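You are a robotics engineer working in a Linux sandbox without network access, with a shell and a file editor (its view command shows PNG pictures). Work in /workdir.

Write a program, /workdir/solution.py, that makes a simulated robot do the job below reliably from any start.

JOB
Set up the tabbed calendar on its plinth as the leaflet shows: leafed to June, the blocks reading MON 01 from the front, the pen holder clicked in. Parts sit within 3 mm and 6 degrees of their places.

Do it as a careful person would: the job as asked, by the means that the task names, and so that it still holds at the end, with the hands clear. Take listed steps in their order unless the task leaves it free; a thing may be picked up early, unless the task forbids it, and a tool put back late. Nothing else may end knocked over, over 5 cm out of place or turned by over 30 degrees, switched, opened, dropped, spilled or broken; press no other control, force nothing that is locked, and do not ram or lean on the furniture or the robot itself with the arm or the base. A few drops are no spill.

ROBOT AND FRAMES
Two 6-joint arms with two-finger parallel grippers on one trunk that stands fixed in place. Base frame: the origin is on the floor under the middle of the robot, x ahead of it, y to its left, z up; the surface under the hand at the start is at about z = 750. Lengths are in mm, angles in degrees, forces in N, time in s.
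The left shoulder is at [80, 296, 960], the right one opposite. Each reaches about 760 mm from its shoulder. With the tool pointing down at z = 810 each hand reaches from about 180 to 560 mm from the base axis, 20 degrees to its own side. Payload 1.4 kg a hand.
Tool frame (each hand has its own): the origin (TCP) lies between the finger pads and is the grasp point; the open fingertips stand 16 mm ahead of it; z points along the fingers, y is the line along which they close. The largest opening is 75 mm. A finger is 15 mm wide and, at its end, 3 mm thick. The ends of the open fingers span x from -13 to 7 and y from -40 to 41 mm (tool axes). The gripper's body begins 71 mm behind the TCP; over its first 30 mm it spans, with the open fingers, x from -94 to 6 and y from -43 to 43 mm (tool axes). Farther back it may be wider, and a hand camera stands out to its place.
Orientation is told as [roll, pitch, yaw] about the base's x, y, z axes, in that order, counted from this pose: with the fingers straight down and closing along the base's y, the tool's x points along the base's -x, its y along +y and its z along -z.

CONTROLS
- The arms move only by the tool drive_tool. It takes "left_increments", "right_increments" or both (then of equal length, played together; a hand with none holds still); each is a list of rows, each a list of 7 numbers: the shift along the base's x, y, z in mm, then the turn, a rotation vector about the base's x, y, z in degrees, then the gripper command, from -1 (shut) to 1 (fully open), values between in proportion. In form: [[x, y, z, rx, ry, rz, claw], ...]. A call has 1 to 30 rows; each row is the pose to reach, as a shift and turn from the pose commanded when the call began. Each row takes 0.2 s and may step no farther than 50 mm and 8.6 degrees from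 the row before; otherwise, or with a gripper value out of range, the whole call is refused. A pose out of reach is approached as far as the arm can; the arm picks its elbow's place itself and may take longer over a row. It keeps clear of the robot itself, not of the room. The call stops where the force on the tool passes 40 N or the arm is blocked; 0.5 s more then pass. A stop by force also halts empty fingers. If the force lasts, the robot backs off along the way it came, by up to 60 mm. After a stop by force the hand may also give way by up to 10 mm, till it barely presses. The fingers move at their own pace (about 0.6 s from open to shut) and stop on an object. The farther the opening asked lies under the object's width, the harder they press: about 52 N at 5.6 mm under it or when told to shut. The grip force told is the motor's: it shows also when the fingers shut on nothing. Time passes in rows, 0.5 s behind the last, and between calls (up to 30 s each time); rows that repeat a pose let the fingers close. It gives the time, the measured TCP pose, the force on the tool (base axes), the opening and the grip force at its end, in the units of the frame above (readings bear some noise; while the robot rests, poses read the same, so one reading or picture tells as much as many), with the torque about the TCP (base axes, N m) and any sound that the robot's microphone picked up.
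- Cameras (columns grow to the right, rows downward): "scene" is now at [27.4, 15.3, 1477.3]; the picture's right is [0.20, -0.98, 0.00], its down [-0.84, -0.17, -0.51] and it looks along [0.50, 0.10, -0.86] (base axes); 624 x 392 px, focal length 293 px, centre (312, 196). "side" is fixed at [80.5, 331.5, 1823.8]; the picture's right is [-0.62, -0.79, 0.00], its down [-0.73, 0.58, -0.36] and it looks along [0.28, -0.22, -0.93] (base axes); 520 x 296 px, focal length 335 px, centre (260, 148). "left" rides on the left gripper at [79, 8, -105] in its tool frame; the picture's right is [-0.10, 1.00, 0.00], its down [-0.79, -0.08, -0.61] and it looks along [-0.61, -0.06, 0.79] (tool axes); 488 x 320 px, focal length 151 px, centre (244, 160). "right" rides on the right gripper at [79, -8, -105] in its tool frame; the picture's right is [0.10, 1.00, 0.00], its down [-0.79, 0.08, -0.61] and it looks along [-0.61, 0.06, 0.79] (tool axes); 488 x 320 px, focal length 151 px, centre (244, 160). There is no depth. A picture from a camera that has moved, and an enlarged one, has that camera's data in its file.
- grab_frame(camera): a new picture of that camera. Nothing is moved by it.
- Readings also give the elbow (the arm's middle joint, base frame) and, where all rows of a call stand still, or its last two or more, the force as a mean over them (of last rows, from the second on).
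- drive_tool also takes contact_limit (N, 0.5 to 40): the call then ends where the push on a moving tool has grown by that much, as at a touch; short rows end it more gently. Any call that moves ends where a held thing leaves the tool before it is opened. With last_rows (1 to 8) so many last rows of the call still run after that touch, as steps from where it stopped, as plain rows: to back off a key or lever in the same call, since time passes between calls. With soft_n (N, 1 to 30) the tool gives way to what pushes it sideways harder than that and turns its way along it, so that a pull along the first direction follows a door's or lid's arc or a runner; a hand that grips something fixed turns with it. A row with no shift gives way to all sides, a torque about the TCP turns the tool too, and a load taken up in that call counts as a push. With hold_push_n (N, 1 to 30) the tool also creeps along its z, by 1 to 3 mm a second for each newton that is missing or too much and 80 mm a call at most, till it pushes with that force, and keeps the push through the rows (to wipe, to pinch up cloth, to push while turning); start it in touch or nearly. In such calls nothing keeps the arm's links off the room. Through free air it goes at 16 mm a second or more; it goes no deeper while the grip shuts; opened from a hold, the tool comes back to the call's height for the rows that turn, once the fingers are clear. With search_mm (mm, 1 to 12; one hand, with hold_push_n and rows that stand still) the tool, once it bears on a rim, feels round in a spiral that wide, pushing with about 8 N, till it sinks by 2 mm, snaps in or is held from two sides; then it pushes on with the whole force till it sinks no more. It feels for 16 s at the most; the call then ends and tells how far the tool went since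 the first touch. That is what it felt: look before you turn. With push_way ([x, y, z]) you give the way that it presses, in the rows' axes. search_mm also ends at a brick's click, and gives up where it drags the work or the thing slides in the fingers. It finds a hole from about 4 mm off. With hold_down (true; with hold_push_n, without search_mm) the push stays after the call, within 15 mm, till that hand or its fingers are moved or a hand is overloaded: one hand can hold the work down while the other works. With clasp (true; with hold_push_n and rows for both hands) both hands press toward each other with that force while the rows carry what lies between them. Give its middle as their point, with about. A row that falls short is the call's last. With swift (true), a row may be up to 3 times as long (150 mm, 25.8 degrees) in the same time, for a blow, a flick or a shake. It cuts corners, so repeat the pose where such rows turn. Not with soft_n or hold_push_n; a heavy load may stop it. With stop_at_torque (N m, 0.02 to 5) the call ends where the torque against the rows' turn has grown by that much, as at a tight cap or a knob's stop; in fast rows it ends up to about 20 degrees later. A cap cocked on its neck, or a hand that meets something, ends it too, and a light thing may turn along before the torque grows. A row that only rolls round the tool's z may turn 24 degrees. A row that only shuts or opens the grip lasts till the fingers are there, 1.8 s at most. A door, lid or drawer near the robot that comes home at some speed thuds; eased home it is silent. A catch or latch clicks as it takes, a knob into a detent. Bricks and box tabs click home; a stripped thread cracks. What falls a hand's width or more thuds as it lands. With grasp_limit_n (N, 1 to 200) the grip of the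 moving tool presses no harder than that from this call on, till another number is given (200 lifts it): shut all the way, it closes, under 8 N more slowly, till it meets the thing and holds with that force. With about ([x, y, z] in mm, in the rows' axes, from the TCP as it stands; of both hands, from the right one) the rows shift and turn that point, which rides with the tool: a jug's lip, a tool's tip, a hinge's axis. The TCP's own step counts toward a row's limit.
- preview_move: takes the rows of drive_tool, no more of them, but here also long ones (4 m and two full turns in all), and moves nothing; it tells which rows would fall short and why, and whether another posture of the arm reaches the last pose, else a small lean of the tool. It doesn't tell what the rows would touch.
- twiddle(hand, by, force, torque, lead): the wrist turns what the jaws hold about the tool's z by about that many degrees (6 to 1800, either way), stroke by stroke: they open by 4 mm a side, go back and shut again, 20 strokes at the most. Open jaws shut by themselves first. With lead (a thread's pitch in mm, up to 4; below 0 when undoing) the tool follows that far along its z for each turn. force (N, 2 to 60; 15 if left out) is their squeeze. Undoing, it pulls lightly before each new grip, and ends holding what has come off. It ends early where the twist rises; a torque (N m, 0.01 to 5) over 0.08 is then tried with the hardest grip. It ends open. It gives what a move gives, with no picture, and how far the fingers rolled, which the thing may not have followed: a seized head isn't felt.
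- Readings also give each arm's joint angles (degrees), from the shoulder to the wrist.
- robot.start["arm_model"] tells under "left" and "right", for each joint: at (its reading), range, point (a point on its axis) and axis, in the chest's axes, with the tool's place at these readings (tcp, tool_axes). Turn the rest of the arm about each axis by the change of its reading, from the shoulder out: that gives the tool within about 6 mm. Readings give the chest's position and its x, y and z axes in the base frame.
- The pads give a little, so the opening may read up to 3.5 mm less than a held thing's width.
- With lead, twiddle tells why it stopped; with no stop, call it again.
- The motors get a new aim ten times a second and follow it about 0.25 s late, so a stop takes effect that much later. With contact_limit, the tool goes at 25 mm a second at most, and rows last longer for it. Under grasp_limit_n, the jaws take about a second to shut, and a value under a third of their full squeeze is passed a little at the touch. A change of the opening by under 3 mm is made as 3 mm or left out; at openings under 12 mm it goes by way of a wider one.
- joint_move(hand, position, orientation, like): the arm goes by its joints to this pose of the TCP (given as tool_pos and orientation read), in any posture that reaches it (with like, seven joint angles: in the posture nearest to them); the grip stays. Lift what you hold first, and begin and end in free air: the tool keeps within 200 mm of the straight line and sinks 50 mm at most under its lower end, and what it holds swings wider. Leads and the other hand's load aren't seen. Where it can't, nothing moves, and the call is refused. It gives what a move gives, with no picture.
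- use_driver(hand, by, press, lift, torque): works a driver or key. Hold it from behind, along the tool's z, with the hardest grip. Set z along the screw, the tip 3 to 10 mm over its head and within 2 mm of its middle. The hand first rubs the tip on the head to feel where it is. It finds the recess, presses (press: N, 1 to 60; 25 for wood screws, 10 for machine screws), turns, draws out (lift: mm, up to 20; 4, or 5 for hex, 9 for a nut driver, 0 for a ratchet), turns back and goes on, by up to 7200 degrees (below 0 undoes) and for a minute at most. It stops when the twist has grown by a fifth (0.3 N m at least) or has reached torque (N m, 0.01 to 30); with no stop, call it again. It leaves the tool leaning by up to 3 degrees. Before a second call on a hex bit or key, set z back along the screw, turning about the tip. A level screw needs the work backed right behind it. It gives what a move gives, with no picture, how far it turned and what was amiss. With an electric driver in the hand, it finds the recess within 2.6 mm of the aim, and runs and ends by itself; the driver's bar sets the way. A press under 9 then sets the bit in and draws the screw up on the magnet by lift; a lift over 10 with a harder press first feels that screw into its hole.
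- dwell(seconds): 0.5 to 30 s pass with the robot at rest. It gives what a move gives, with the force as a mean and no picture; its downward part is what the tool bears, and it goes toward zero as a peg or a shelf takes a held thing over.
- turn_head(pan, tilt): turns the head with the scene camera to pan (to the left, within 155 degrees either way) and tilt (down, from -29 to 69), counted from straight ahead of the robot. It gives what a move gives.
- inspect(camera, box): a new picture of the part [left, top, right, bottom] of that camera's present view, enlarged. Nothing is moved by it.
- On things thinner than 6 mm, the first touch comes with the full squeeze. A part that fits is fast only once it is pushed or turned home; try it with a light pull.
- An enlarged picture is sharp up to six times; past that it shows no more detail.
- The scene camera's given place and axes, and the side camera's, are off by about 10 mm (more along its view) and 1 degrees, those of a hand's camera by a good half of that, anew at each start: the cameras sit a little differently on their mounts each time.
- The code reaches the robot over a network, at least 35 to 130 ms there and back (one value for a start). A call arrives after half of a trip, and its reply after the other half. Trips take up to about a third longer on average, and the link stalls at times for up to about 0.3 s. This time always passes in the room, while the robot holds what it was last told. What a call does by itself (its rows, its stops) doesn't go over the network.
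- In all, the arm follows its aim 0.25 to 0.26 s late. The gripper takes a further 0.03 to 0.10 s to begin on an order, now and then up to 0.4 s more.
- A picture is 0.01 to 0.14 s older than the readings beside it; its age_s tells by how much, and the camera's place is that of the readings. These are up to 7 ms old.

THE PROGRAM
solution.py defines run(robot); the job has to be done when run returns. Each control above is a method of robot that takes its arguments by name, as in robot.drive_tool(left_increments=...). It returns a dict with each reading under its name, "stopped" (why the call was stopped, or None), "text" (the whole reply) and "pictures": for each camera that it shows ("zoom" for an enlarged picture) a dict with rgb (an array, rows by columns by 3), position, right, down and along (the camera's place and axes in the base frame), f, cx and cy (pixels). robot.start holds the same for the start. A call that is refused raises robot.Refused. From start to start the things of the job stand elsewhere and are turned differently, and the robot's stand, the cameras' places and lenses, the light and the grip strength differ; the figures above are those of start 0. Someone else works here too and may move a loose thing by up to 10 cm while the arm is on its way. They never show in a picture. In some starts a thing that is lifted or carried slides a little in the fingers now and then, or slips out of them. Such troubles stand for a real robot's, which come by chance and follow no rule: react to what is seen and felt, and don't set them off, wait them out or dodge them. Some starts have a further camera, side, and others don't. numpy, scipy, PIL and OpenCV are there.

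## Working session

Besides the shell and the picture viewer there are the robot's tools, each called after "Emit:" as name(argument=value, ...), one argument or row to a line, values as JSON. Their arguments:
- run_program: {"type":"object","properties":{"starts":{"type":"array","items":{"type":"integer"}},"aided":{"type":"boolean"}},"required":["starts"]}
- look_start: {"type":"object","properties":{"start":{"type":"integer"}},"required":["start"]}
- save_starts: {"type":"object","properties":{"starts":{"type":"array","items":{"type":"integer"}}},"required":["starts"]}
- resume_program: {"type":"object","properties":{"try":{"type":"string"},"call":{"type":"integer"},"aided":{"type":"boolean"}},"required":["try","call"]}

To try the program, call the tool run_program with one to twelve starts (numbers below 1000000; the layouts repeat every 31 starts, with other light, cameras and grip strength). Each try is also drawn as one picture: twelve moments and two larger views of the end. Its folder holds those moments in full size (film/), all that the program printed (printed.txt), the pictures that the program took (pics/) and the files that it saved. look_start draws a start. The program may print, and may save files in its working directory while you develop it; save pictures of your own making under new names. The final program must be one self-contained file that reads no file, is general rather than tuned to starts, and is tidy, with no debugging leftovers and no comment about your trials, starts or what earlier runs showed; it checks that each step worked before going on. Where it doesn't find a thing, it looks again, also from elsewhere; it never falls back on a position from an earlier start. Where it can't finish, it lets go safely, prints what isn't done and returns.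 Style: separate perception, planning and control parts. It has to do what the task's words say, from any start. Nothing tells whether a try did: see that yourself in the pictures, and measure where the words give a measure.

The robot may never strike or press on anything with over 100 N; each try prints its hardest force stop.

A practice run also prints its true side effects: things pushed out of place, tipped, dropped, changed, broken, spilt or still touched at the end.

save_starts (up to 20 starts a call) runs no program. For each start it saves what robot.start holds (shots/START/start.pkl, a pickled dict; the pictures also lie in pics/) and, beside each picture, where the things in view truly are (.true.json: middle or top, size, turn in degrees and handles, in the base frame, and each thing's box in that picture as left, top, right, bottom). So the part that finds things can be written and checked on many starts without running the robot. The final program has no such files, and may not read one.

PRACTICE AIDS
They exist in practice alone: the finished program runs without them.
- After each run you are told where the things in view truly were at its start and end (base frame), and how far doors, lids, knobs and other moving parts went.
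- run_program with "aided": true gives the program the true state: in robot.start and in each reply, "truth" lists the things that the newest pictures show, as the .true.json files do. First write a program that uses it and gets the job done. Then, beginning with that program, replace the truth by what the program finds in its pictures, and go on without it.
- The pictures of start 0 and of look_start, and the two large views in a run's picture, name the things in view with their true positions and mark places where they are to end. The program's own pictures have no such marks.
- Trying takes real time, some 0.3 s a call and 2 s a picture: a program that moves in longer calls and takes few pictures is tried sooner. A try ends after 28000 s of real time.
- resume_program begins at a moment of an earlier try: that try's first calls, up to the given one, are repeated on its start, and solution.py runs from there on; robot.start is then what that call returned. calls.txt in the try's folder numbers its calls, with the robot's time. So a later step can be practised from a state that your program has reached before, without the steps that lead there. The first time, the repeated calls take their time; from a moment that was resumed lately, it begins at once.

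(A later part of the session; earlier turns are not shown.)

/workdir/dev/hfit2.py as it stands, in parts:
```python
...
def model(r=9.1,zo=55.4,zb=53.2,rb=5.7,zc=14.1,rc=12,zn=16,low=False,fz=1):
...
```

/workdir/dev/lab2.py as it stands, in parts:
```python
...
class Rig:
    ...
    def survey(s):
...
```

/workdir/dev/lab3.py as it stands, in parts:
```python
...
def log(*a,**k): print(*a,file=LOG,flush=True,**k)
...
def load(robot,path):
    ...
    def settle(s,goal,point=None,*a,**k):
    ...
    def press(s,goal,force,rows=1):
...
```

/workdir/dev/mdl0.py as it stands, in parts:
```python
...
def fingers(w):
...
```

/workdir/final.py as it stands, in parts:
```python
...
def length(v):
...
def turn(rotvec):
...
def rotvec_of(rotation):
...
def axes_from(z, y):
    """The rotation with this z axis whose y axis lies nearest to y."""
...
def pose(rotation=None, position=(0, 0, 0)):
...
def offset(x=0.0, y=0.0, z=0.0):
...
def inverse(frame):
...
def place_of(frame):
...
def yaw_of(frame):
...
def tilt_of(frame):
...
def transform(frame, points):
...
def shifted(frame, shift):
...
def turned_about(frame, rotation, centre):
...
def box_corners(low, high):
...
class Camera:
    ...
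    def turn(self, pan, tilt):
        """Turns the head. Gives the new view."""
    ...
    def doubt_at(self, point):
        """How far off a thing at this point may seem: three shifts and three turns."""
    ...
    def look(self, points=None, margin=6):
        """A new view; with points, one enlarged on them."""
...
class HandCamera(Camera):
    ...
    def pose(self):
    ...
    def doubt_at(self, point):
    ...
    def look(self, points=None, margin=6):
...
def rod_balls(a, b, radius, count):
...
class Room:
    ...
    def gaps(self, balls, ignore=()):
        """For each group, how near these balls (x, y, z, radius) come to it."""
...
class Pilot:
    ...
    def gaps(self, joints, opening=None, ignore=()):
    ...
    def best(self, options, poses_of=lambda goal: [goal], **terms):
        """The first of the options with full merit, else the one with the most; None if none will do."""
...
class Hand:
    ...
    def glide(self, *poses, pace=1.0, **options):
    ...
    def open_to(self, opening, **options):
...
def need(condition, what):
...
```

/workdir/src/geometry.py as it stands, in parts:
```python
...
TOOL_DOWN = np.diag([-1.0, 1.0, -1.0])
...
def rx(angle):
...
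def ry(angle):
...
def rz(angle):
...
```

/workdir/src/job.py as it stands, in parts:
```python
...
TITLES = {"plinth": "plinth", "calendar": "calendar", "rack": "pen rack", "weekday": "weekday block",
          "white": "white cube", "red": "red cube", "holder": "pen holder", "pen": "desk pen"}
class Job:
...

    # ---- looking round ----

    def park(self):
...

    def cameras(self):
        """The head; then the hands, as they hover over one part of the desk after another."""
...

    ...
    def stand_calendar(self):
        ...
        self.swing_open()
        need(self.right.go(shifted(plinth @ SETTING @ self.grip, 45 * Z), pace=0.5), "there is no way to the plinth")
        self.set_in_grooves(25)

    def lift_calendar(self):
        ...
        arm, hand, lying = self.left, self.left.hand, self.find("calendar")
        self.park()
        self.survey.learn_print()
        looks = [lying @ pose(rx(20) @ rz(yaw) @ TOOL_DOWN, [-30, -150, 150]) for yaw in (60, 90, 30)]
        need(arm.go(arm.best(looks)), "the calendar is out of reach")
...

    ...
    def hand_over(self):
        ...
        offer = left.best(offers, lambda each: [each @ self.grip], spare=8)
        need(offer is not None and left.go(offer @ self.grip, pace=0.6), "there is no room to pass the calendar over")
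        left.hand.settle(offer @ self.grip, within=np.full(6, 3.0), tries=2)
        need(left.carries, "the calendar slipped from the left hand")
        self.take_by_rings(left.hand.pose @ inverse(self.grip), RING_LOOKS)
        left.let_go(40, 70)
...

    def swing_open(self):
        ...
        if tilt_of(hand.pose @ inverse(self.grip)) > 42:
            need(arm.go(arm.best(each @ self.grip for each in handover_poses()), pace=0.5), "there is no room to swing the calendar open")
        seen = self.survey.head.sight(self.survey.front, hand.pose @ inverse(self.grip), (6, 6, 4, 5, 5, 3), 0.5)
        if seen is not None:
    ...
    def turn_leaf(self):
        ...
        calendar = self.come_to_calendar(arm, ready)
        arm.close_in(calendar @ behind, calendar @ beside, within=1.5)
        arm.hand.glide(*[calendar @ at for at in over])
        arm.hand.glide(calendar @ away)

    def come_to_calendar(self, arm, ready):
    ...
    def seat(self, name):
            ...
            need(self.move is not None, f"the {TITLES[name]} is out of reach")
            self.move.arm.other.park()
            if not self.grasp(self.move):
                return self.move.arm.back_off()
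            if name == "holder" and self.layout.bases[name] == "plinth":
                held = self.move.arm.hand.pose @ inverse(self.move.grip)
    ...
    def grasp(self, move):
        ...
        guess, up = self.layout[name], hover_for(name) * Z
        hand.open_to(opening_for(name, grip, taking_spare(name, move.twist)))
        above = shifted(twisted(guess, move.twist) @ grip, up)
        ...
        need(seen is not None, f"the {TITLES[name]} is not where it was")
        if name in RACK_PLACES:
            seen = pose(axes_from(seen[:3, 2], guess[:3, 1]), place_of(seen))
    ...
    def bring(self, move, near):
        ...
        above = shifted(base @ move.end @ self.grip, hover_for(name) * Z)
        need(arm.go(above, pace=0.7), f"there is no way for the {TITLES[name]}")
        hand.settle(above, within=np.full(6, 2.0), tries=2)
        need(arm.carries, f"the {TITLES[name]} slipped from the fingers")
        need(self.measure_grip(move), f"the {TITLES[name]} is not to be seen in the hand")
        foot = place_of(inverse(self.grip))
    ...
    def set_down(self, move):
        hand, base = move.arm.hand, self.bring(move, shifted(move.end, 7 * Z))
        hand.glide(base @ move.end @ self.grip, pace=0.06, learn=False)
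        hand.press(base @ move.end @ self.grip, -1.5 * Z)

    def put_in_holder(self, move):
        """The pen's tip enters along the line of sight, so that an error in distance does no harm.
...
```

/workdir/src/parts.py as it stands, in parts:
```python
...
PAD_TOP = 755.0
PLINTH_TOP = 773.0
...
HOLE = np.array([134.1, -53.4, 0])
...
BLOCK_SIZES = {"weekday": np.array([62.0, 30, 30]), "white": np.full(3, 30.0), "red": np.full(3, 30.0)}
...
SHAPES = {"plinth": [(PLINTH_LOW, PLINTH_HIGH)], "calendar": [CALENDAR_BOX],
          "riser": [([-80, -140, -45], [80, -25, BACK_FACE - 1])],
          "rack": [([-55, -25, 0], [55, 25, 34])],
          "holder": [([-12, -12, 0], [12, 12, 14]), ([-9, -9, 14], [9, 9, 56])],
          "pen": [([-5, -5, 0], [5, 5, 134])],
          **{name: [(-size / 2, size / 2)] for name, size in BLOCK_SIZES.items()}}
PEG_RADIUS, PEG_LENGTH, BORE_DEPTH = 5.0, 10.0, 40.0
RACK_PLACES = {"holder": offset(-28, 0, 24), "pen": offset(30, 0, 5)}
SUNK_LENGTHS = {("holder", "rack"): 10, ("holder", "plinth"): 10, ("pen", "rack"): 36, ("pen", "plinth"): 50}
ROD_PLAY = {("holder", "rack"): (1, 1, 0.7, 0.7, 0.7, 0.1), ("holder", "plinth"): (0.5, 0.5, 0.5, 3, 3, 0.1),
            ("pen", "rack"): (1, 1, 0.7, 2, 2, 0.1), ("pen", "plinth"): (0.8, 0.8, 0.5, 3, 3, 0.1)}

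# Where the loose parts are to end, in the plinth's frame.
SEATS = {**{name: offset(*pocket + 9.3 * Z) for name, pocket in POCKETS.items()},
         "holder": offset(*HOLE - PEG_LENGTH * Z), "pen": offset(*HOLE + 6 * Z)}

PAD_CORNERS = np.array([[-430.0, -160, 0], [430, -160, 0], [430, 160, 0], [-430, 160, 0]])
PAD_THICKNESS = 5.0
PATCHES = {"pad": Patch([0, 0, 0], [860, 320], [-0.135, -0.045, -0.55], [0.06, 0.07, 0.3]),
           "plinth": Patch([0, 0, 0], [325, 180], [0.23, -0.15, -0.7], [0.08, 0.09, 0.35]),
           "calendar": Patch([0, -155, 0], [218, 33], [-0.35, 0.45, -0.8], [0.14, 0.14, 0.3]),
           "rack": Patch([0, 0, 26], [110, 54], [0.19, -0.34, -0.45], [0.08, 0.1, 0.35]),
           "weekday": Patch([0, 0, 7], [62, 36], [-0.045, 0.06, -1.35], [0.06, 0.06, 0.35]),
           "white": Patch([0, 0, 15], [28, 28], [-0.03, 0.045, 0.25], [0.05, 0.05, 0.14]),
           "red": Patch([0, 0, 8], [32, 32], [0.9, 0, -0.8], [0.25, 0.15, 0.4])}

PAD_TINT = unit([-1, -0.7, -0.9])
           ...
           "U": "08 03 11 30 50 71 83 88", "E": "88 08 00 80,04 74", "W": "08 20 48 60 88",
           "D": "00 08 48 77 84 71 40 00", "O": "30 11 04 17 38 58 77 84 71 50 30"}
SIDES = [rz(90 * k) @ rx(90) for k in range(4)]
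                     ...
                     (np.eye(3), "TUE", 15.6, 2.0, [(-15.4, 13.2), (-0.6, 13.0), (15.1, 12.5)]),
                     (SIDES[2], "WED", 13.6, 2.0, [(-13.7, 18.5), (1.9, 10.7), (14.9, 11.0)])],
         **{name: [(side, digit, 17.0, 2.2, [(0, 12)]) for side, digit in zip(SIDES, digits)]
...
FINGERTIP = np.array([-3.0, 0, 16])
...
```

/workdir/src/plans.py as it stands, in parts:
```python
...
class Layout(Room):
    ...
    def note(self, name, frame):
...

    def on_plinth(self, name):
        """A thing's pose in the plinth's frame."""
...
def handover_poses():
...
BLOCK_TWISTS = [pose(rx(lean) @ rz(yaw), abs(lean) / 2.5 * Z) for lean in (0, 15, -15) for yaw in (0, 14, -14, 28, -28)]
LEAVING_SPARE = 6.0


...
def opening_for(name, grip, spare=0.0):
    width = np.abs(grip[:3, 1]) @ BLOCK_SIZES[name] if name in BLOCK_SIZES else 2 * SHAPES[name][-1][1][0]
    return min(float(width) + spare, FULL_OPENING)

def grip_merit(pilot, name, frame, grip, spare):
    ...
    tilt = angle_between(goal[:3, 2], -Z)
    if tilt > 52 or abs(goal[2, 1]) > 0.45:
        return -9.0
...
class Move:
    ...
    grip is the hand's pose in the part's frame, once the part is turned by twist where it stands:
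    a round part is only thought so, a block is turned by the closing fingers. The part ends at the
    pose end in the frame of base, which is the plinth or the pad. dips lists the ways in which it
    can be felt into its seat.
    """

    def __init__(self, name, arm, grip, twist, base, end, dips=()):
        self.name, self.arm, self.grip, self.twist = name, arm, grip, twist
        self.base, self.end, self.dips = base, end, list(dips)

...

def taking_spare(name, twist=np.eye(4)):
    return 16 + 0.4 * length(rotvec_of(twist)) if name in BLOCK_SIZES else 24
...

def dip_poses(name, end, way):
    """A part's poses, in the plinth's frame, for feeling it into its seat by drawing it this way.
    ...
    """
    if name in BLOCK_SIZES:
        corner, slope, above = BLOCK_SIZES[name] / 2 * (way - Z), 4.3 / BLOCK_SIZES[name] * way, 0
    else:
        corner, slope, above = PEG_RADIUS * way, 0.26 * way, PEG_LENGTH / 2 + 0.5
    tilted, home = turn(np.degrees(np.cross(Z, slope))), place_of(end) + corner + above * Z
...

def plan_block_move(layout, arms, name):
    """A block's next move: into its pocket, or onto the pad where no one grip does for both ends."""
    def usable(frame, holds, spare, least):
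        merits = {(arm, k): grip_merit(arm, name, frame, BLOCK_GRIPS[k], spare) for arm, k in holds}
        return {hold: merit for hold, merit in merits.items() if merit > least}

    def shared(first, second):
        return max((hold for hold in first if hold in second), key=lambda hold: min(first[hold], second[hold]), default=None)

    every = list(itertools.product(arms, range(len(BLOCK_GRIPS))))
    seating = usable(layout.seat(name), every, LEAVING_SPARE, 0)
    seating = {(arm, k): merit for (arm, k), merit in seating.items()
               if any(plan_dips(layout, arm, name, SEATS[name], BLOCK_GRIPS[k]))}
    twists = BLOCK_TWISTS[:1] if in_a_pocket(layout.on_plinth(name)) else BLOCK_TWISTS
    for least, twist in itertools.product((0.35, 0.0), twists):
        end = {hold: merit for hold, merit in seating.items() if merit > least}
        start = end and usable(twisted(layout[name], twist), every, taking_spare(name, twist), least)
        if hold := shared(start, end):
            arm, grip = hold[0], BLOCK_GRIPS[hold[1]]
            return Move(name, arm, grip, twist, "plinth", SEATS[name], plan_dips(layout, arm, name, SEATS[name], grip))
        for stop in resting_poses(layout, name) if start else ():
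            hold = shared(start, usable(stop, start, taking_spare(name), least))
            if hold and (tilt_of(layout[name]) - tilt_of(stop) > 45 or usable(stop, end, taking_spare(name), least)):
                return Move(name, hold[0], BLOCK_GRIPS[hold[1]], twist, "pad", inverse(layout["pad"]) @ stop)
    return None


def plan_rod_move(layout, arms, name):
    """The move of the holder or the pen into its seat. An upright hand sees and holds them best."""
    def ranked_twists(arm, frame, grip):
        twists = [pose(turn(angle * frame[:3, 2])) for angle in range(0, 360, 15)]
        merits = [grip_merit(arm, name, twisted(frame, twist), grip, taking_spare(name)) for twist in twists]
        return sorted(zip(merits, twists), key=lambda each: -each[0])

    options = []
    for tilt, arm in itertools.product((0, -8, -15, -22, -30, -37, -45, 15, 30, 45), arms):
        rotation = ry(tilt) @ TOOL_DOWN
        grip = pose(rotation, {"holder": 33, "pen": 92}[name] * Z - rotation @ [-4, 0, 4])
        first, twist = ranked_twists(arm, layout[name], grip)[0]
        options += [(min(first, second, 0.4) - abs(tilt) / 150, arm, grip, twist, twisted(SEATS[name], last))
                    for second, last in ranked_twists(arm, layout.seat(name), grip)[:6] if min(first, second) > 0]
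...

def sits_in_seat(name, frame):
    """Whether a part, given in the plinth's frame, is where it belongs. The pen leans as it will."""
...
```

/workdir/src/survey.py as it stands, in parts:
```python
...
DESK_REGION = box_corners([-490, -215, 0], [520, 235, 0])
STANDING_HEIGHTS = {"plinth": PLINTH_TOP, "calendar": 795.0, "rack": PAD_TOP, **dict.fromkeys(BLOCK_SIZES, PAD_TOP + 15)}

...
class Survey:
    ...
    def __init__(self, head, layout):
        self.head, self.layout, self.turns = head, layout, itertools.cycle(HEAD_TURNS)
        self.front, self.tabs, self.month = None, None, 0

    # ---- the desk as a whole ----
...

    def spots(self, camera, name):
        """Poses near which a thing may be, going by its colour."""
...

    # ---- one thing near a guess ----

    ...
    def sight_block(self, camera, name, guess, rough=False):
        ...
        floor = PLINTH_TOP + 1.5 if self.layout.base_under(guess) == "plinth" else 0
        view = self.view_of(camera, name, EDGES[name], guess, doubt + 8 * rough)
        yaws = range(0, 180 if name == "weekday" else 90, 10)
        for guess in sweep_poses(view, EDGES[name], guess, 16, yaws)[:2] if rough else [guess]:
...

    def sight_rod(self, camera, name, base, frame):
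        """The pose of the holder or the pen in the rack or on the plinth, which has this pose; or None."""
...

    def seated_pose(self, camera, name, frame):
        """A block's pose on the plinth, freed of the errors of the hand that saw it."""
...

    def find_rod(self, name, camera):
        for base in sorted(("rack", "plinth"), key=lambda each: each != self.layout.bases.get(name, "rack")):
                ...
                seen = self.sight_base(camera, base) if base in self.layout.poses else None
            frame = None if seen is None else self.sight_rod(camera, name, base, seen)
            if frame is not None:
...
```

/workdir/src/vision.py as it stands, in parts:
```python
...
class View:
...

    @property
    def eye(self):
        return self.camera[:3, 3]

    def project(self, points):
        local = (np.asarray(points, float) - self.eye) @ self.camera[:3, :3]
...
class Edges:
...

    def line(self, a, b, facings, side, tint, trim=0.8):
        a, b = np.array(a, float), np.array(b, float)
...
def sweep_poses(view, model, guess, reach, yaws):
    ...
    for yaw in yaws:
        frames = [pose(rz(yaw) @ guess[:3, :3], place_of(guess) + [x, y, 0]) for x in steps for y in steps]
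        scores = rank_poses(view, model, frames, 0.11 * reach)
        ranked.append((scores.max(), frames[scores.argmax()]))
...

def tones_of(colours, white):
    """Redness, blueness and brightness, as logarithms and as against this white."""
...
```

```bash
cd /workdir && sed -n 18,40p runs/062_start44/trace.txt | cut -c1-170; sed -n 37,46p runs/062_start44/log.txt | cut -c1-150; for d in runs/062*; do grep -E 'lift_calendar [01]' $d/log.txt | sed -n 2p | cut -c1-100;  grep -E 'lift_calendar/open_to' $d/trace.txt | sed -n 2p | cut -c1-140; done; ./dbg 062_start44 2 1 'dbg_*trouble'
```

```text
54 64.2 l 17 lift_calendar/go/send2 [276.3, 357.6, 863.0] [-48.9, 17.0, 64.3] w 58.1 0.0 F [0.5, 2.2, 1.3]  
56 66.2 l 3 close_in/glide/send2 [284.1, 350.8, 800.6] [-48.4, 17.1, 64.6] w 58.1 0.0 F [-0.9, 0.4, 1.0]  
57 67.0 l 1 settle/settle/send2 [285.2, 352.4, 800.1] [-48.3, 16.9, 64.9] w 58.1 0.1 F [0.8, 2.0, -2.2]  
   settled True [ 0.7 -0.1  0.6  0.  -0.1 -0.3]
58 68.2 l 3 close_in/glide/send2 [308.9, 336.2, 799.3] [-48.4, 16.8, 64.2] w 58.1 0.1 F [-1.2, 0.4, 2.7]  
   settled True [ 0.5  1.   0.4 -0.1  0.1  0.2]
59 69.7 l 1 lift_calendar/open_to/send2 [309.4, 334.4, 800.1] [-48.8, 17.4, 64.3] w 0.0 39.8 F [-0.3, 0.7, 0.9]  
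60 72.2 l 9 lift_calendar/glide/send2 [325.3, 323.5, 947.2] [-48.7, 17.1, 64.2] w 0.0 40.0 F [-0.8, 0.0, -3.6]  
63 73.3 l 1 let_go/relax/send2 [325.3, 323.4, 947.2] [-48.7, 17.1, 64.2] w 0.0 39.9 F [1.1, 1.4, 0.2]  
64 74.1 l 1 let_go/open_to/send2 [325.3, 323.5, 947.2] [-48.7, 17.1, 64.2] w 0.0 39.8 F [0.0, 0.6, 0.2]  
65 75.3 l 3 let_go/glide/send2 [295.8, 349.0, 977.8] [-48.6, 16.8, 64.3] w 0.0 40.0 F [0.9, -2.5, -1.4]  
66 78.6 l 13 park/go/send2 [266.3, 480.9, 1011.9] [-0.8, -0.3, -0.6] w 0.0 40.2 F [-4.6, -2.7, -3.9]  
70 81.4 l 7 lift_calendar/go/send2 [344.0, 273.0, 950.4] [9.6, -17.9, -40.6] w 0.0 40.2 F [0.2, 0.8, 0.4]  
72 83.3 l 1 lift_calendar/open_to/send2 [342.8, 273.1, 950.1] [9.4, -18.0, -40.4] w 58.1 0.0 F [3.1, -0.8, 1.2]  
73 87.4 l 17 lift_calendar/go/send2 [312.3, 358.8, 864.8] [-56.6, 14.4, 52.9] w 58.1 0.0 F [1.3, 0.8, 1.8]  
75 89.1 l 3 close_in/glide/send2 [319.5, 349.2, 802.3] [-56.3, 14.9, 53.1] w 58.1 0.1 F [-0.7, -1.3, 1.9]  
   settled True [ 1.4  1.4 -0.5  0.3 -0.2  0.2]
76 90.3 l 3 close_in/glide/send2 [341.1, 330.7, 799.7] [-56.4, 14.9, 53.1] w 58.1 0.0 F [0.2, 2.0, -0.8]  
   settled True [ 0.5  1.1  1.1  0.3 -0.1  0.1]
77 92.0 l 1 lift_calendar/open_to/send2 [351.8, 326.5, 829.2] [-65.5, 16.0, 50.5] w 4.8 51.9 F [2.7, 0.3, 4.2]  
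78 94.2 l 8 lift_calendar/glide/send2 [355.3, 321.4, 938.9] [-54.3, 14.5, 54.1] w 3.7 52.0 F [0.4, 0.0, -4.8]  
79 97.7 l 14 hand_over/go/send2 [459.6, 159.2, 982.2] [-78.0, -15.6, 16.3] w 3.7 52.5 F [-5.6, -0.6, -1.2]  
80 98.5 l 1 settle/settle/send2 [457.0, 159.8, 987.9] [-79.6, -16.3, 15.2] w 3.7 51.7 F [-2.4, -1.2, -3.3]  
## TROUBLE stand_calendar the left hand missed the calendar call 60 t 72.2 [0.0, 75.0]
## calendar_stands False  call 66 t 78.6 
 [34] sight_large_plinth 0.84 224 [-0.  -0.  -0.2 -0.   0.1 -0. ] sp [0.1 0.1 0.2]
 [35] sight_large_calendar 0.62 79 [ 18.2 -29.1  -0.    0.    0.1  -9.2] sp [0.2 0.2 0.3]
 [36] learn_print 0.69 90 [-1.  -0.3  0.3  0.   0.8 -0. ] sp [0.4 0.3 0.7]
 [37] lift_calendar 0.98 236 [-3.2  1.9 -3.8  0.8  1.1 -0.2] sp [0.1 0.1 0.2]
 [38] lift_calendar 0.93 197 [-4.7  1.9 -5.8 -0.1  0.6  0.3] sp [0.2 0.2 0.2]
 [39] take_by_rings 0.82 174 [-3.9 -3.6  0.8  1.3  0.7 -2.2] sp [0.1 0.2 0.3]
 [40] take_by_rings 0.8 163 [ 3.7 -4.5 -1.3  0.3  0.1 -0.8] sp [0.1 0.2 0.1]
 [41] swing_open 0.79 193 [-5.   5.7 -1.  -1.2 -0.1  1.1] sp [0.3 0.1 0.3]
 [31] lift_calendar 0.92 192 [-2.6  0.4 -2.6 -0.   0.4  0.4] sp [0.2 0.1 0.1]
60 68.1 l 1 lift_calendar/open_to/send2 [349.3, 488.2, 838.4] [-73.1, 9.4, 61.6] w 4.3 52.2 F [0.0, 1.8, 2.5]  
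 [34] lift_calendar 0.98 198 [-2.4  2.1 -2.  -0.3  0.4  0.5] sp [0.2 0.2 0.2]
93 111.5 l 1 lift_calendar/open_to/send2 [368.1, 338.0, 839.0] [-61.5, 9.8, 59.1] w 6.0 59.4 F [1.0, 0.1, 7.6]  
 [32] lift_calendar 0.9 192 [-0.8  5.7 -1.3 -0.1  0.7  0.8] sp [0.2 0.1 0.1]
58 69.4 l 1 lift_calendar/open_to/send2 [418.7, 464.2, 839.1] [-70.5, 12.1, 57.5] w 4.2 59.9 F [0.5, -1.7, 5.1]  
 [31] lift_calendar 0.94 205 [-1.9  3.5 -3.7  0.2  0.5  0.7] sp [0.2 0.1 0.1]
60 70.7 l 1 lift_calendar/open_to/send2 [365.5, 367.3, 835.1] [-66.6, 12.0, 58.9] w 5.3 58.3 F [1.3, 1.4, 7.0]  
 [31] lift_calendar 0.92 199 [-0.8  2.9 -4.   0.2  0.6  0.6] sp [0.2 0.2 0.2]
58 68.0 l 1 lift_calendar/open_to/send2 [406.7, 459.7, 828.3] [-67.9, 10.2, 58.4] w 4.3 53.0 F [2.4, 2.4, 3.5]  
 [31] lift_calendar 0.91 170 [-3.3  2.2 -2.9 -0.   0.9  0.5] sp [0.2 0.1 0.1]
59 75.4 l 1 lift_calendar/open_to/send2 [360.0, 473.4, 830.4] [-67.3, 12.7, 61.4] w 4.0 57.8 F [0.6, 0.1, 4.9]  
 [31] lift_calendar 0.93 192 [-3.6  2.1 -5.3 -0.5  0.5  0.2] sp [0.2 0.2 0.2]
60 69.2 l 1 lift_calendar/open_to/send2 [358.9, 351.9, 830.0] [-59.2, 8.8, 60.4] w 7.5 57.4 F [1.5, 0.5, 5.1]  
 [31] lift_calendar 0.91 197 [-3.4  0.8 -2.6 -0.3  0.6  0.3] sp [0.2 0.1 0.1]
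58 71.7 l 1 lift_calendar/open_to/send2 [356.2, 451.9, 831.7] [-68.8, 14.0, 60.9] w 4.5 49.5 F [0.1, 2.2, 2.0]  
 [31] lift_calendar 0.93 182 [-1.9  1.9 -0.1 -0.5  0.6  0.5] sp [0.2 0.1 0.1]
59 75.4 l 1 lift_calendar/open_to/send2 [369.4, 480.9, 829.6] [-68.7, 10.4, 59.4] w 4.1 55.7 F [0.0, 1.3, 4.6]  
 [31] lift_calendar 0.93 190 [-5.1  1.8 -6.4  0.2  0.7  0.1] sp [0.2 0.1 0.2]
59 69.7 l 1 lift_calendar/open_to/send2 [309.4, 334.4, 800.1] [-48.8, 17.4, 64.3] w 0.0 39.8 F [-0.3, 0.7, 0.9]  
dbg_032_trouble_left.jpg dbg_033_trouble_head.jpg
```

View /tmp/a.png

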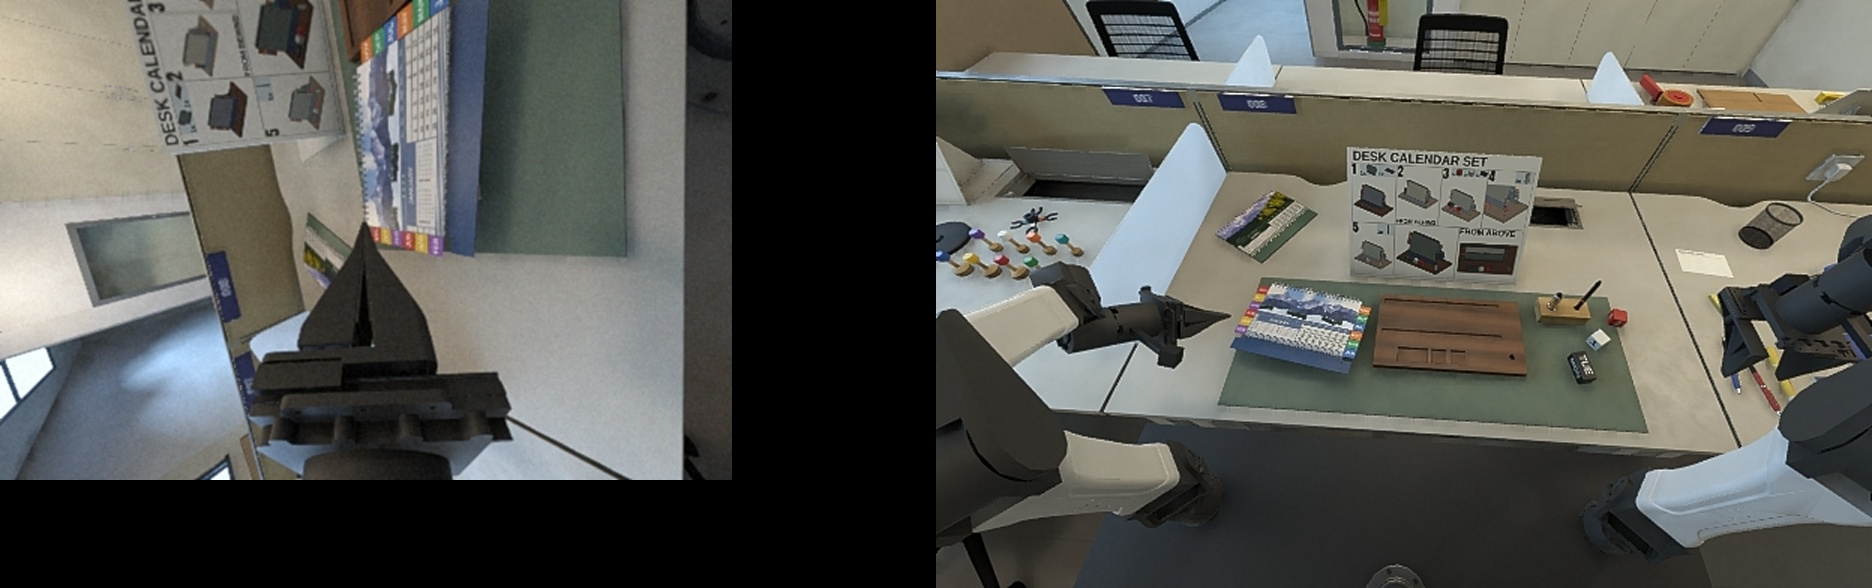

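```bash
cd /workdir && cp -r src backup/src_0700 && python3 - <<'E'
import re
def sub(path,old,new):
    s=open(path).read(); assert s.count(old)==1,(path,old,s.count(old)); open(path,'w').write(s.replace(old,new))
P='src/parts.py'
sub(P,'''RACK_PLACES = {"holder": offset(-28, 0, 24), "pen": offset(30, 0, 5)}
SUNK_LENGTHS = {("holder", "rack"): 10, ("holder", "plinth"): 10, ("pen", "rack"): 36, ("pen", "plinth"): 50}
ROD_PLAY = {("holder", "rack"): (1, 1, 0.7, 0.7, 0.7, 0.1), ("holder", "plinth"): (0.5, 0.5, 0.5, 3, 3, 0.1),
            ("pen", "rack"): (1, 1, 0.7, 2, 2, 0.1), ("pen", "plinth"): (0.8, 0.8, 0.5, 3, 3, 0.1)}
''','''ROD_SIZES = {"holder": np.array([18.0, 18, 56]), "pen": np.array([10.0, 10, 134])}
PART_SIZES = {**BLOCK_SIZES, **ROD_SIZES}
''')
sub(P,'''         "holder": offset(*HOLE - PEG_LENGTH * Z), "pen": offset(*HOLE + 6 * Z)}
''','''         "holder": offset(*HOLE - PEG_LENGTH * Z), "pen": offset(*HOLE + 6 * Z)}

# The holes that the rods stand in: a rod's pose there, how much of it is hidden, and its play.
SOCKETS = {("holder", "rack"): (offset(-28, 0, 24), 10, (1, 1, 0.7, 0.7, 0.7, 0.1)),
           ("holder", "plinth"): (SEATS["holder"], 10, (0.5, 0.5, 0.5, 3, 3, 0.1)),
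           ("pen", "rack"): (offset(30, 0, 5), 36, (1, 1, 0.7, 2, 2, 0.1)),
           ("pen", "plinth"): (SEATS["pen"], 50, (0.8, 0.8, 0.5, 3, 3, 0.1))}

# The poses in which the loose parts come to rest on a level top, with their middles over the origin.
STANCES = {"weekday": [offset(z=15), pose(ry(90), 31 * Z)], "white": [offset(z=15)], "red": [offset(z=15)],
           "holder": [pose(ry(94), [-28, 0, 13]), np.eye(4), pose(ry(180), 56 * Z)], "pen": [pose(ry(90), [-67, 0, 5])]}
''')
sub(P,'''"O": "30 11 04 17 38 58 77 84 71 50 30"}''','''"O": "30 11 04 17 38 58 77 84 71 50 30", "H": "00 08,80 88,04 84"}''')
sub(P,'''(14.9, 11.0)])],''','''(14.9, 11.0)]),
                     (rx(180), "THU", 15.0, 2.0, [(-15.6, 12.8), (-1.0, 12.6), (15.0, 12.6)])],''')
V='src/vision.py'
sub(V,'''    def line(self, a, b, facings''','''    @property
    def middle(self):
        return (self.ends.min((0, 1)) + self.ends.max((0, 1))) / 2

    def line(self, a, b, facings''')
sub(V,'''        frames = [pose(rz(yaw) @ guess[:3, :3], place_of(guess) + [x, y, 0]) for x in steps for y in steps]
''','''        turned = turned_about(guess, rz(yaw), transform(guess, model.middle))
        frames = [shifted(turned, [x, y, 0]) for x in steps for y in steps]
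''')
L='src/plans.py'
sub(L,'''    def on_plinth(self, name):''','''    def socket_of(self, name):
        """The rack or the plinth, if this is a rod that stands in its hole there; else None."""
        base = self.bases.get(name)
        if (name, base) not in SOCKETS:
            return None
        local = inverse(self[base] @ SOCKETS[name, base][0]) @ self[name]
        return base if length(local[:2, 3]) < 5 and tilt_of(local) < 15 else None

    def on_plinth(self, name):''')
sub(L,'''    width = np.abs(grip[:3, 1]) @ BLOCK_SIZES[name] if name in BLOCK_SIZES else 2 * SHAPES[name][-1][1][0]
    return min(float(width) + spare, FULL_OPENING)''','''    return min(float(np.abs(grip[:3, 1]) @ PART_SIZES[name]) + spare, FULL_OPENING)''')
sub(L,'''    if tilt > 52 or abs''','''    if tilt > (52 if name in BLOCK_SIZES else 77) or abs''')
sub(L,'''    a round part is only thought so, a block is turned by the closing fingers. The part ends at the
    pose end in the frame of base, which is the plinth or the pad. dips lists the ways in which it
    can be felt into its seat.
    """

    def __init__(self, name, arm, grip, twist, base, end, dips=()):
        self.name, self.arm, self.grip, self.twist = name, arm, grip, twist
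''','''    a round part is only thought so, a block is turned by the closing fingers. These come to it
    opened by spare more than its width. The part ends at the pose end in the frame of base, which
    is the plinth or the pad. dips lists the ways in which it can be felt into its seat.
    """

    def __init__(self, name, arm, grip, twist, spare, base, end, dips=()):
        self.name, self.arm, self.grip, self.twist, self.spare = name, arm, grip, twist, spare
''')
s=open(L).read()
a=s.index('def taking_spare');b=s.index('def dip_poses')
s=s[:a]+'''def resting_poses(layout, name, stances):
    """Poses in which a part may be put down on the pad for a new grip, in one of these stances after the other."""
    spots = transform(layout["pad"], [[x, y, 0] for x in range(-350, 400, 40) for y in range(-110, 60, 40)])
    radius = 75 if name == "pen" else 62
    free = [spot for spot in spots if min(layout.gaps(np.array([[*spot + 15 * Z, radius]]), (name, "desk")).values()) > 0]
    free.sort(key=lambda spot: length(spot - place_of(layout[name])) + 0.5 * abs(spot[0] - 400))
    for stance, spot, yaw in itertools.product(stances, free[:7:3], range(0, 360, 30)):
        yield pose(rz(yaw), spot) @ stance


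'''+s[b:]
a=s.index('def plan_block_move');b=s.index('def sits_in_seat')
s=s[:a]+'''def plan_block_move(layout, arms, name):
    """A block's next move: into its pocket, or onto the pad where no one grip does for both ends."""
    def usable(frame, holds, spare, least):
        merits = {(arm, k): grip_merit(arm, name, frame, BLOCK_GRIPS[k], spare) for arm, k in holds}
        return {hold: merit for hold, merit in merits.items() if merit > least}

    def shared(first, second):
        return max((hold for hold in first if hold in second), key=lambda hold: min(first[hold], second[hold]), default=None)

    every = list(itertools.product(arms, range(len(BLOCK_GRIPS))))
    seating = usable(layout.seat(name), every, LEAVING_SPARE, 0)
    seating = {(arm, k): merit for (arm, k), merit in seating.items()
               if any(plan_dips(layout, arm, name, SEATS[name], BLOCK_GRIPS[k]))}
    twists = BLOCK_TWISTS[:1] if in_a_pocket(layout.on_plinth(name)) else BLOCK_TWISTS
    for least, twist in itertools.product((0.35, 0.0), twists):
        spare = TAKING_SPARE + 0.4 * length(rotvec_of(twist))
        end = {hold: merit for hold, merit in seating.items() if merit > least}
        start = end and usable(twisted(layout[name], twist), every, spare, least)
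        if hold := shared(start, end):
            arm, grip = hold[0], BLOCK_GRIPS[hold[1]]
            return Move(name, arm, grip, twist, spare, "plinth", SEATS[name], plan_dips(layout, arm, name, SEATS[name], grip))
        for stop in resting_poses(layout, name, BLOCK_STOPS[:3] if name == "weekday" else BLOCK_STOPS) if start else ():
            hold = shared(start, usable(stop, start, TAKING_SPARE, least))
            if hold and (tilt_of(layout[name]) - tilt_of(stop) > 45 or usable(stop, end, TAKING_SPARE, least)):
                return Move(name, hold[0], BLOCK_GRIPS[hold[1]], twist, spare, "pad", inverse(layout["pad"]) @ stop)
    return None


def has_fallen(name, frame):
    return name in ROD_SIZES and tilt_of(frame) > 45


def upright_rod_grips(name):
    turns = [ry(tilt) @ TOOL_DOWN for tilt in (0, -8, -15, -22, -30, -37, -45, 15, 30, 45)]
    return [pose(each, {"holder": 33, "pen": 92}[name] * Z - each @ [-4, 0, 4]) for each in turns]


def fallen_rod_grips(name):
    """Grips whose fingertips stop just short of what the rod lies on. The holder is also taken by its ends."""
    heights, depth = {"holder": ((33, 45), 7.5), "pen": ((85, 115, 45), 3.0)}[name]
    grips = [tip_at(ry(side * tilt) @ TOOL_DOWN, height * Z - side * (depth - 8 * abs(np.cos(np.radians(tilt)))) * X)
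             for height in heights for tilt in (50, 60, 75, 90, 110, 130) for side in (-1, 1)]
    return grips + [tip_at(axes_from(X, side * Z), 28 * Z + depth * X) for side in (-1, 1) if name == "holder"]


def plan_rod_move(layout, arms, name):
    """The next move of the holder or the pen. An upright hand sees and holds them best.

    A fallen holder is stood up on the pad first. Where no one grip does for both ends, a rod is laid down anew.
    """
    def usable(frame, holds, least=0.0):
        """For each hold that will do, its best twists with their merits."""
        twists = [pose(turn(angle * frame[:3, 2])) for angle in range(0, 360, 15)]
        merits = {(arm, k): np.array([grip_merit(arm, name, twisted(frame, twist), grips[k], spare) for twist in twists])
                  for arm, k in holds}
        return {hold: [(twists[i], each[i]) for i in np.argsort(-each)[:6] if each[i] > least]
                for hold, each in merits.items() if each.max() > least}

    def moves_to(base, frame):
        options = []
        for (arm, k), ends in usable(frame, start).items():
            twist, first = start[arm, k][0]
            for last, second in ends:
                move = Move(name, arm, grips[k], twist, spare, base, inverse(layout[base]) @ twisted(frame, last))
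                options.append((min(first, second, 0.4) + tilt_of(move.end @ move.grip) / 150, move))
        return [move for _, move in sorted(options, key=lambda each: -each[0])]

    fallen = has_fallen(name, layout[name])
    grips, spare = (fallen_rod_grips(name), 13) if fallen else (upright_rod_grips(name), 24)
    every = list(itertools.product(arms, range(len(grips))))
    start = usable(layout[name], every)
    stand = next(resting_poses(layout, name, [np.eye(4)]), None) if fallen and name == "holder" else None
    base, goal = ("plinth", layout.seat(name)) if stand is None else ("pad", stand)
    for move in moves_to(base, goal):
        plugged = (name, base) == ("holder", "plinth")
        move.dips = list(plan_dips(layout, move.arm, name, move.end, move.grip)) if plugged else []
        if move.dips or not plugged:
            return move
    ends = usable(goal, every, 0.25) if fallen and start else {}
    stops = [(max(each[0][1] for each in found.values()), stop) for stop in resting_poses(layout, name, STANCES[name][:1])
             if (found := usable(stop, ends))]
    return next((move for _, stop in sorted(stops, key=lambda each: -each[0]) for move in moves_to("pad", stop)), None)


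'''+s[b:]
s=s.replace('''LEAVING_SPARE = 6.0
''','''BLOCK_STOPS = [pose(lying, 15 * Z) for lying in (np.eye(3), rx(90), rx(-90), ry(90), ry(-90))]
TAKING_SPARE, LEAVING_SPARE = 16.0, 6.0
''')
open(L,'w').write(s)

S='src/survey.py'
sub(S,'''        self.front, self.tabs, self.month = None, None, 0
''','''        self.before, self.front, self.tabs, self.month = None, None, None, 0
''')
s=open(S).read()
a=s.index('    def spots(self, camera, name):');b=s.index('    # ---- one thing near a guess')
s=s[:a]+'''    def on_desk(self, points):
        local = transform(inverse(self.layout["pad"]), points)[..., :2]
        return ((local > DESK_REGION[0, :2] + 25) & (local < DESK_REGION[-1, :2] - 25)).all(-1)

    def desk_view(self, camera):
        return camera.look(transform(self.layout["pad"], DESK_REGION), 0)

    def resting_at(self, view, pixel, name, stance):
        """The pose of a loose part in this stance whose middle shows at this pixel."""
        height = transform(stance, EDGES[name].middle)[2]
        for base, top in TOPS.items():
            foot = offset(*view.on_level(pixel, top + height) - height * Z)
            if base in ("pad", self.layout.base_under(foot)):
                return foot @ stance

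    def spots(self, camera, name):
        """Poses near which a thing may be, going by its colour."""
        patch, view = PATCHES[name], self.desk_view(camera)
        for corners in self.blockers(name, camera) + self.layout.corners("leaflet"):
            view.hide(corners, 0)
        white = pad_white(view, self.layout["pad"])
        for spot in () if white is None else patch.spots(view, STANDING_HEIGHTS[name], white, 4, self.on_desk):
            pixel = view.project(transform(spot, -patch.middle))
            yield self.resting_at(view, pixel, name, STANCES[name][0]) if name in BLOCK_SIZES else spot

    def remember_desk(self):
        self.before = self.desk_view(self.head)

    def changes(self, name):
        """Poses near which a loose part may be, going by what has changed since the desk was remembered."""
        view = self.desk_view(self.head)
        for box in SHAPES[name]:
            view.hide(transform(self.layout[name], box_corners(*box)), 0)
        pixels = [pixel for pixel in changed_places(view, self.before) if self.on_desk(view.on_level(pixel, PAD_TOP))]
        for pixel, stance in itertools.product(pixels[:4], STANCES[name]):
            yield self.resting_at(view, pixel, name, stance)

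'''+s[b:]
a=s.index('    def sight_rod(');b=s.index('    def seated_pose')
s=s[:a]+'''    def sight_socketed(self, camera, name, base, frame):
        """The pose of the holder or the pen in the rack or on the plinth, which has this pose; or None."""
        place, sunk, play = SOCKETS[name, base]
        guess = frame @ place
        return camera.sight(EDGES[name].above(guess, guess[2, 3] + sunk), guess, play, 0.5)

    def sight_rod(self, camera, name, guess, rough=False):
        """The pose of the holder or the pen where it is in no hole, or None."""
        doubt = 2 * camera.doubt_at(place_of(guess)) + [2, 2, 0, 1, 1, 3]
        view = self.view_of(camera, name, EDGES[name], guess, doubt + rough * ROD_SIZES[name][2] / 4)
        for guess in sweep_poses(view, EDGES[name], guess, 16, range(0, 360, 6))[:4] if rough else [guess]:
            fit = locate(view, EDGES[name], guess, doubt)
            if fit.count > 12 and fit.support > 0.5 + 0.1 * rough:
                return pose(axes_from(fit.frame[:3, 2], guess[:3, 1]), place_of(fit.frame))
        return None

    # ---- one thing, wherever it is ----

    def guesses(self, camera, name):
        """Poses at which to look for a thing, each with whether it is a rough one."""
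        if name in self.layout.poses and (name not in ROD_SIZES or name in self.layout.bases and not self.layout.socket_of(name)):
            yield self.layout[name], False
        if name in SEATS and camera is self.head and self.before is not None:
            yield from ((guess, True) for guess in self.changes(name))
        if name in PATCHES:
            yield from ((guess, True) for guess in self.spots(camera, name))

    def find(self, name, camera):
        """Looks for a thing where it was, then all over the desk. Tells whether it was found."""
        if name in ROD_SIZES and self.find_socketed(name, camera):
            return True
        sight = self.sight_block if name in BLOCK_SIZES else self.sight_rod if name in ROD_SIZES else self.sight_large
        for guess, rough in self.guesses(camera, name):
            frame = sight(camera, name, guess, rough)
            if frame is not None:
                near_by = camera is not self.head and name in BLOCK_SIZES and self.layout.base_under(frame) == "plinth"
                self.layout.note(name, self.seated_pose(camera, name, frame) if near_by else frame)
                return True
        return False

'''+s[b:]
s=s.replace('def find_rod(','def find_socketed(').replace('else self.sight_rod(camera, name, base, seen)','else self.sight_socketed(camera, name, base, seen)')
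s=s.replace('''        if name in BLOCK_SIZES:
            return self.sight_block(camera, name, self.layout[name])
        base = self.layout.bases[name]
''','''        base = self.layout.socket_of(name)
        if base is None:
            return (self.sight_block if name in BLOCK_SIZES else self.sight_rod)(camera, name, self.layout[name])
''')
s=s.replace('''guess, doubt + 8 * rough)
        yaws''','''guess, doubt + rough * BLOCK_SIZES[name][0] / 4)
        yaws''')
s=s.replace('''STANDING_HEIGHTS = {''','''TOPS = {"rack": PAD_TOP + 34, "plinth": PLINTH_TOP - 1, "pad": PAD_TOP}
STANDING_HEIGHTS = {''')
open(S,'w').write(s)
s=open(V).read()
s=s.replace('''def tones_of(''','''def changed_places(view, before):
    """The middles of the patches in which a view differs from an earlier one of the same kind, the largest first."""
    ratio = np.log((view.smooth + 15) / (before.smooth + 15))
    change = np.abs(cv2.GaussianBlur(ratio - np.median(ratio, (0, 1)), (0, 0), 1.0)).max(-1)
    changed = cv2.morphologyEx(np.uint8(change > 0.2) * view.free, cv2.MORPH_CLOSE, np.ones((9, 9)))
    _, _, stats, middles = cv2.connectedComponentsWithStats(changed)
    areas = stats[1:, cv2.CC_STAT_AREA]
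    return [middles[k + 1] + 0.5 for k in np.argsort(-areas) if areas[k] > 20]


def tones_of(''')
open(V,'w').write(s)
J='src/job.py'
sub(J,'''            self.move.arm.other.park()
''','''            self.park()
            self.survey.remember_desk()
''')
sub(J,'''self.layout.bases[name] == "plinth":''','''self.layout.socket_of(name) == "plinth":''')
sub(J,'''taking_spare(name, move.twist)''','move.spare')
sub(J,'if name in RACK_PLACES:','if name in ROD_SIZES:')
sub(J,'''within=1.5)
        hand.open_to(0, grasp_limit_n=200)''','''within=1.5)
        if has_fallen(name, seen):
            hand.press(shifted(goal, -3 * Z), -1.5 * Z)
        hand.open_to(0, grasp_limit_n=200)''')
sub(J,'''        need(arm.go(above, pace=0.7), f"there is no way for the {TITLES[name]}")
        hand.settle(above, within=np.full(6, 2.0), tries=2)
        need(arm.carries, f"the {TITLES[name]} slipped from the fingers")
''','''        self.carry_to(arm, name, above, 0.7)
        hand.settle(above, within=np.full(6, 2.0), tries=2)
''')
sub(J,'''        need(self.right.go(shifted(plinth @ SETTING @ self.grip, 45 * Z), pace=0.5), "there is no way to the plinth")
''','''        self.carry_to(self.right, "calendar", shifted(plinth @ SETTING @ self.grip, 45 * Z), 0.5)
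''')
sub(J,'''        need(offer is not None and left.go(offer @ self.grip, pace=0.6), "there is no room to pass the calendar over")
        left.hand.settle(offer @ self.grip, within=np.full(6, 3.0), tries=2)
        need(left.carries, "the calendar slipped from the left hand")
''','''        need(offer is not None, "there is no room to pass the calendar over")
        self.carry_to(left, "calendar", offer @ self.grip, 0.6)
        left.hand.settle(offer @ self.grip, within=np.full(6, 3.0), tries=2)
''')
sub(J,'''            need(arm.go(arm.best(each @ self.grip for each in handover_poses()), pace=0.5), "there is no room to swing the calendar open")
''','''            self.carry_to(arm, "calendar", arm.best(each @ self.grip for each in handover_poses()), 0.5)
''')
sub(J,'''    def cameras(self):''','''    def carry_to(self, arm, name, goal, pace):
        arrived = arm.go(goal, pace)
        need(arm.carries, f"the {TITLES[name]} slipped from the {arm.name} hand")
        need(arrived, f"there is no way for the {TITLES[name]}")

    def cameras(self):''')
sub(J,'''        hand.glide(base @ move.end @ self.grip, pace=0.06, learn=False)
        hand.press(base @ move.end @ self.grip, -1.5 * Z)

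    def put_in_holder''','''        hand.glide(base @ move.end @ self.grip, pace=0.06, learn=False)
        hand.press(shifted(base @ move.end @ self.grip, -2 * Z), -1.5 * Z)

    def put_in_holder''')
sub(J,'# ---- looking round ----','# ---- moving and looking round ----')
E
grep -n 'RACK_PLACES\|taking_spare\|SUNK_L\|ROD_PLAY' src/*.py dev/*.py
cat > dev/rodplan.py <<'E'
from lab3 import *
import glob,collections
B={32:303,33:315,34:335,35:305,37:279,44:287};Bp={32:383,33:367,34:385,35:350,37:326,44:337}
rng=np.random.default_rng(int(sys.argv[2]) if len(sys.argv)>2 else 0)
name=sys.argv[1]
for s in B:
    j=pickle.load(open(f'/workdir/runs/062_start{s}/state_{(B if name=="holder" else Bp)[s]}.pkl','rb'));L=j.layout
    t=time.time();m=plan_rod_move(L,j.arms[::-1],name);print(s,'socket',L.socket_of(name),m.arm.name,round(180-tilt_of(m.grip)),round(time.time()-t,1))
    for n in range(4):
        while True:
            p=transform(L['plinth'],[rng.uniform(60,380),rng.uniform(-160,60),0]);on=L.base_under(offset(*p))=='plinth';p[2]=PLINTH_TOP if on else PAD_TOP
            f=pose(rz(rng.uniform(0,360)),p)@STANCES[name][0]
            b=rod_balls(place_of(f),transform(f,ROD_SIZES[name][2]*Z),ROD_SIZES[name][0]/2-1,8)
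            if min(L.gaps(b,(name,)).values())>0: break
        L.note(name,f);out=[];t=time.time()
        for k in range(4):
            m=plan_rod_move(L,j.arms[::-1],name)
            if m is None: out.append('NONE');break
            L.note(name,L[m.base]@m.end);out.append(f"{m.arm.name[0]}{-np.sign(m.grip[0,2])*(180-tilt_of(m.grip)):.0f}@{transform(m.grip,FINGERTIP)[2]:.0f}>{m.base}{tilt_of(m.end):.0f}")
            if m.base=='plinth': break
        print('  ',transform(inverse(L['plinth']),p).round(),round(yaw_of(f@pose(ry(-90)))),*out,round(time.time()-t,1))
E
(./py dev/rodplan.py holder > /tmp/h.txt 2>&1 &  ./py dev/rodplan.py pen > /tmp/p.txt 2>&1; wait); cat /tmp/h.txt /tmp/p.txt
```

```text
/workdir/dev/rodplan.py:7: DeprecationWarning: Pickle, copy, and deepcopy support will be removed from itertools in Python 3.14.
  j=pickle.load(open(f'/workdir/runs/062_start{s}/state_{(B if name=="holder" else Bp)[s]}.pkl','rb'));L=j.layout
32 socket rack right 0 3.1
   [ 264. -101.  -18.] 15 r-60@33>pad0 r-0@21>plinth0 5.5
   [254.   0. -18.] -164 r50@45>pad0 r-0@21>plinth0 5.3
   [359.  19. -18.] 1 r-90@28>pad94 r50@33>pad0 r-0@21>plinth0 15.3
   [ 334. -153.  -18.] -97 r-60@33>pad0 r-0@21>plinth0 5.4
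33 socket rack right 0 2.8
   [156. -67.   0.] 10 r-110@45>pad94 r50@33>pad0 r-0@21>plinth0 12.4
   [257. -76. -18.] -1 r-90@33>pad94 r50@33>pad0 r-0@21>plinth0 13.0
   [374.  -9. -18.] -126 r60@45>pad0 r-0@21>plinth0 4.5
   [280. -74. -18.] 49 r-60@33>pad0 r-0@21>plinth0 4.8
34 socket rack right 22 2.8
   [291. -44. -18.] 112 r50@33>pad0 r-0@21>plinth0 5.4
   [250. -86. -18.] 141 r50@33>pad0 r-0@21>plinth0 6.9
   [ 345. -110.  -18.] -136 r60@45>pad0 r-0@21>plinth0 5.4
   [87. 23.  0.] -77 NONE 0.8
35 socket rack right 0 3.1
   [137.  33.   0.] 21 NONE 0.8
   [ 168. -127.  -18.] 162 r90@33>pad94 r50@45>pad0 r-0@21>plinth0 15.0
   [ 315. -109.  -18.] 19 r-90@33>pad94 r-60@33>pad0 r-0@21>plinth0 12.9
   [ 189. -116.  -18.] 33 r-90@28>pad94 r50@45>pad0 r-0@21>plinth0 13.4
37 socket rack right 22 2.5
   [246. -94. -18.] -118 r50@33>pad0 r-0@21>plinth0 4.8
   [124.  47.   0.] 131 NONE 0.7
   [196. -24. -18.] -2 r-90@28>pad94 r50@33>pad0 r-0@21>plinth0 13.0
   [364. -59. -18.] -87 r-90@28>pad94 r50@33>pad0 r-0@21>plinth0 11.5
44 socket rack right 0 2.5
   [219. -44. -18.] -77 r-60@33>pad0 r-0@21>plinth0 4.4
   [ 358. -135.  -18.] -98 r-90@33>pad94 r-60@33>pad0 r-0@21>plinth0 10.9
   [357.  53. -18.] 5 r-90@33>pad94 r50@33>pad0 r-0@21>plinth0 10.6
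   [336.  56. -18.] -15 NONE 0.8
/workdir/dev/rodplan.py:7: DeprecationWarning: Pickle, copy, and deepcopy support will be removed from itertools in Python 3.14.
  j=pickle.load(open(f'/workdir/runs/062_start{s}/state_{(B if name=="holder" else Bp)[s]}.pkl','rb'));L=j.layout
32 socket rack right 0 3.4
   [ 264. -101.  -18.] 15 r-75@85>plinth0 1.8
   [254.   0. -18.] -164 r50@85>plinth0 2.1
   [359.  19. -18.] 1 r-75@85>plinth0 1.4
   [ 334. -153.  -18.] -97 r60@85>plinth0 2.5
33 socket rack right 15 3.3
   [156. -67.   0.] 10 r-110@45>pad90 r-50@85>plinth0 16.6
   [257. -76. -18.] -1 r-75@85>plinth0 1.3
   [374.  -9. -18.] -126 r60@85>plinth0 1.9
   [280. -74. -18.] 49 r-75@85>plinth0 1.6
34 socket rack right 15 3.3
   [291. -44. -18.] 112 r50@85>plinth0 2.7
   [250. -86. -18.] 141 r-50@85>plinth0 3.5
   [ 345. -110.  -18.] -136 r50@115>plinth0 1.8
   [87. 23.  0.] -77 NONE 0.9
35 socket rack right 15 3.4
   [137.  33.   0.] 21 NONE 0.9
   [ 168. -127.  -18.] 162 r75@85>plinth0 1.3
   [ 315. -109.  -18.] 19 r-75@85>plinth0 1.5
   [246. -94. -18.] -118 r-50@85>plinth0 3.1
37 socket rack right 22 3.2
   [124.  47.   0.] 131 NONE 0.9
   [201.  50. -18.] 180 r50@85>plinth0 1.6
   [196. -24. -18.] -2 r-90@85>pad90 r-60@85>plinth0 17.5
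   [364. -59. -18.] -87 r60@85>plinth0 2.1
44 socket rack right 0 3.6
   [ 358. -135.  -18.] -98 r-75@85>plinth0 1.4
   [357.  53. -18.] 5 r-90@85>pad90 r-50@85>plinth0 18.1
   [336.  56. -18.] -15 r-90@85>pad90 r-60@85>plinth0 17.1
   [323. -54. -18.] 84 r50@85>plinth0 2.5
```

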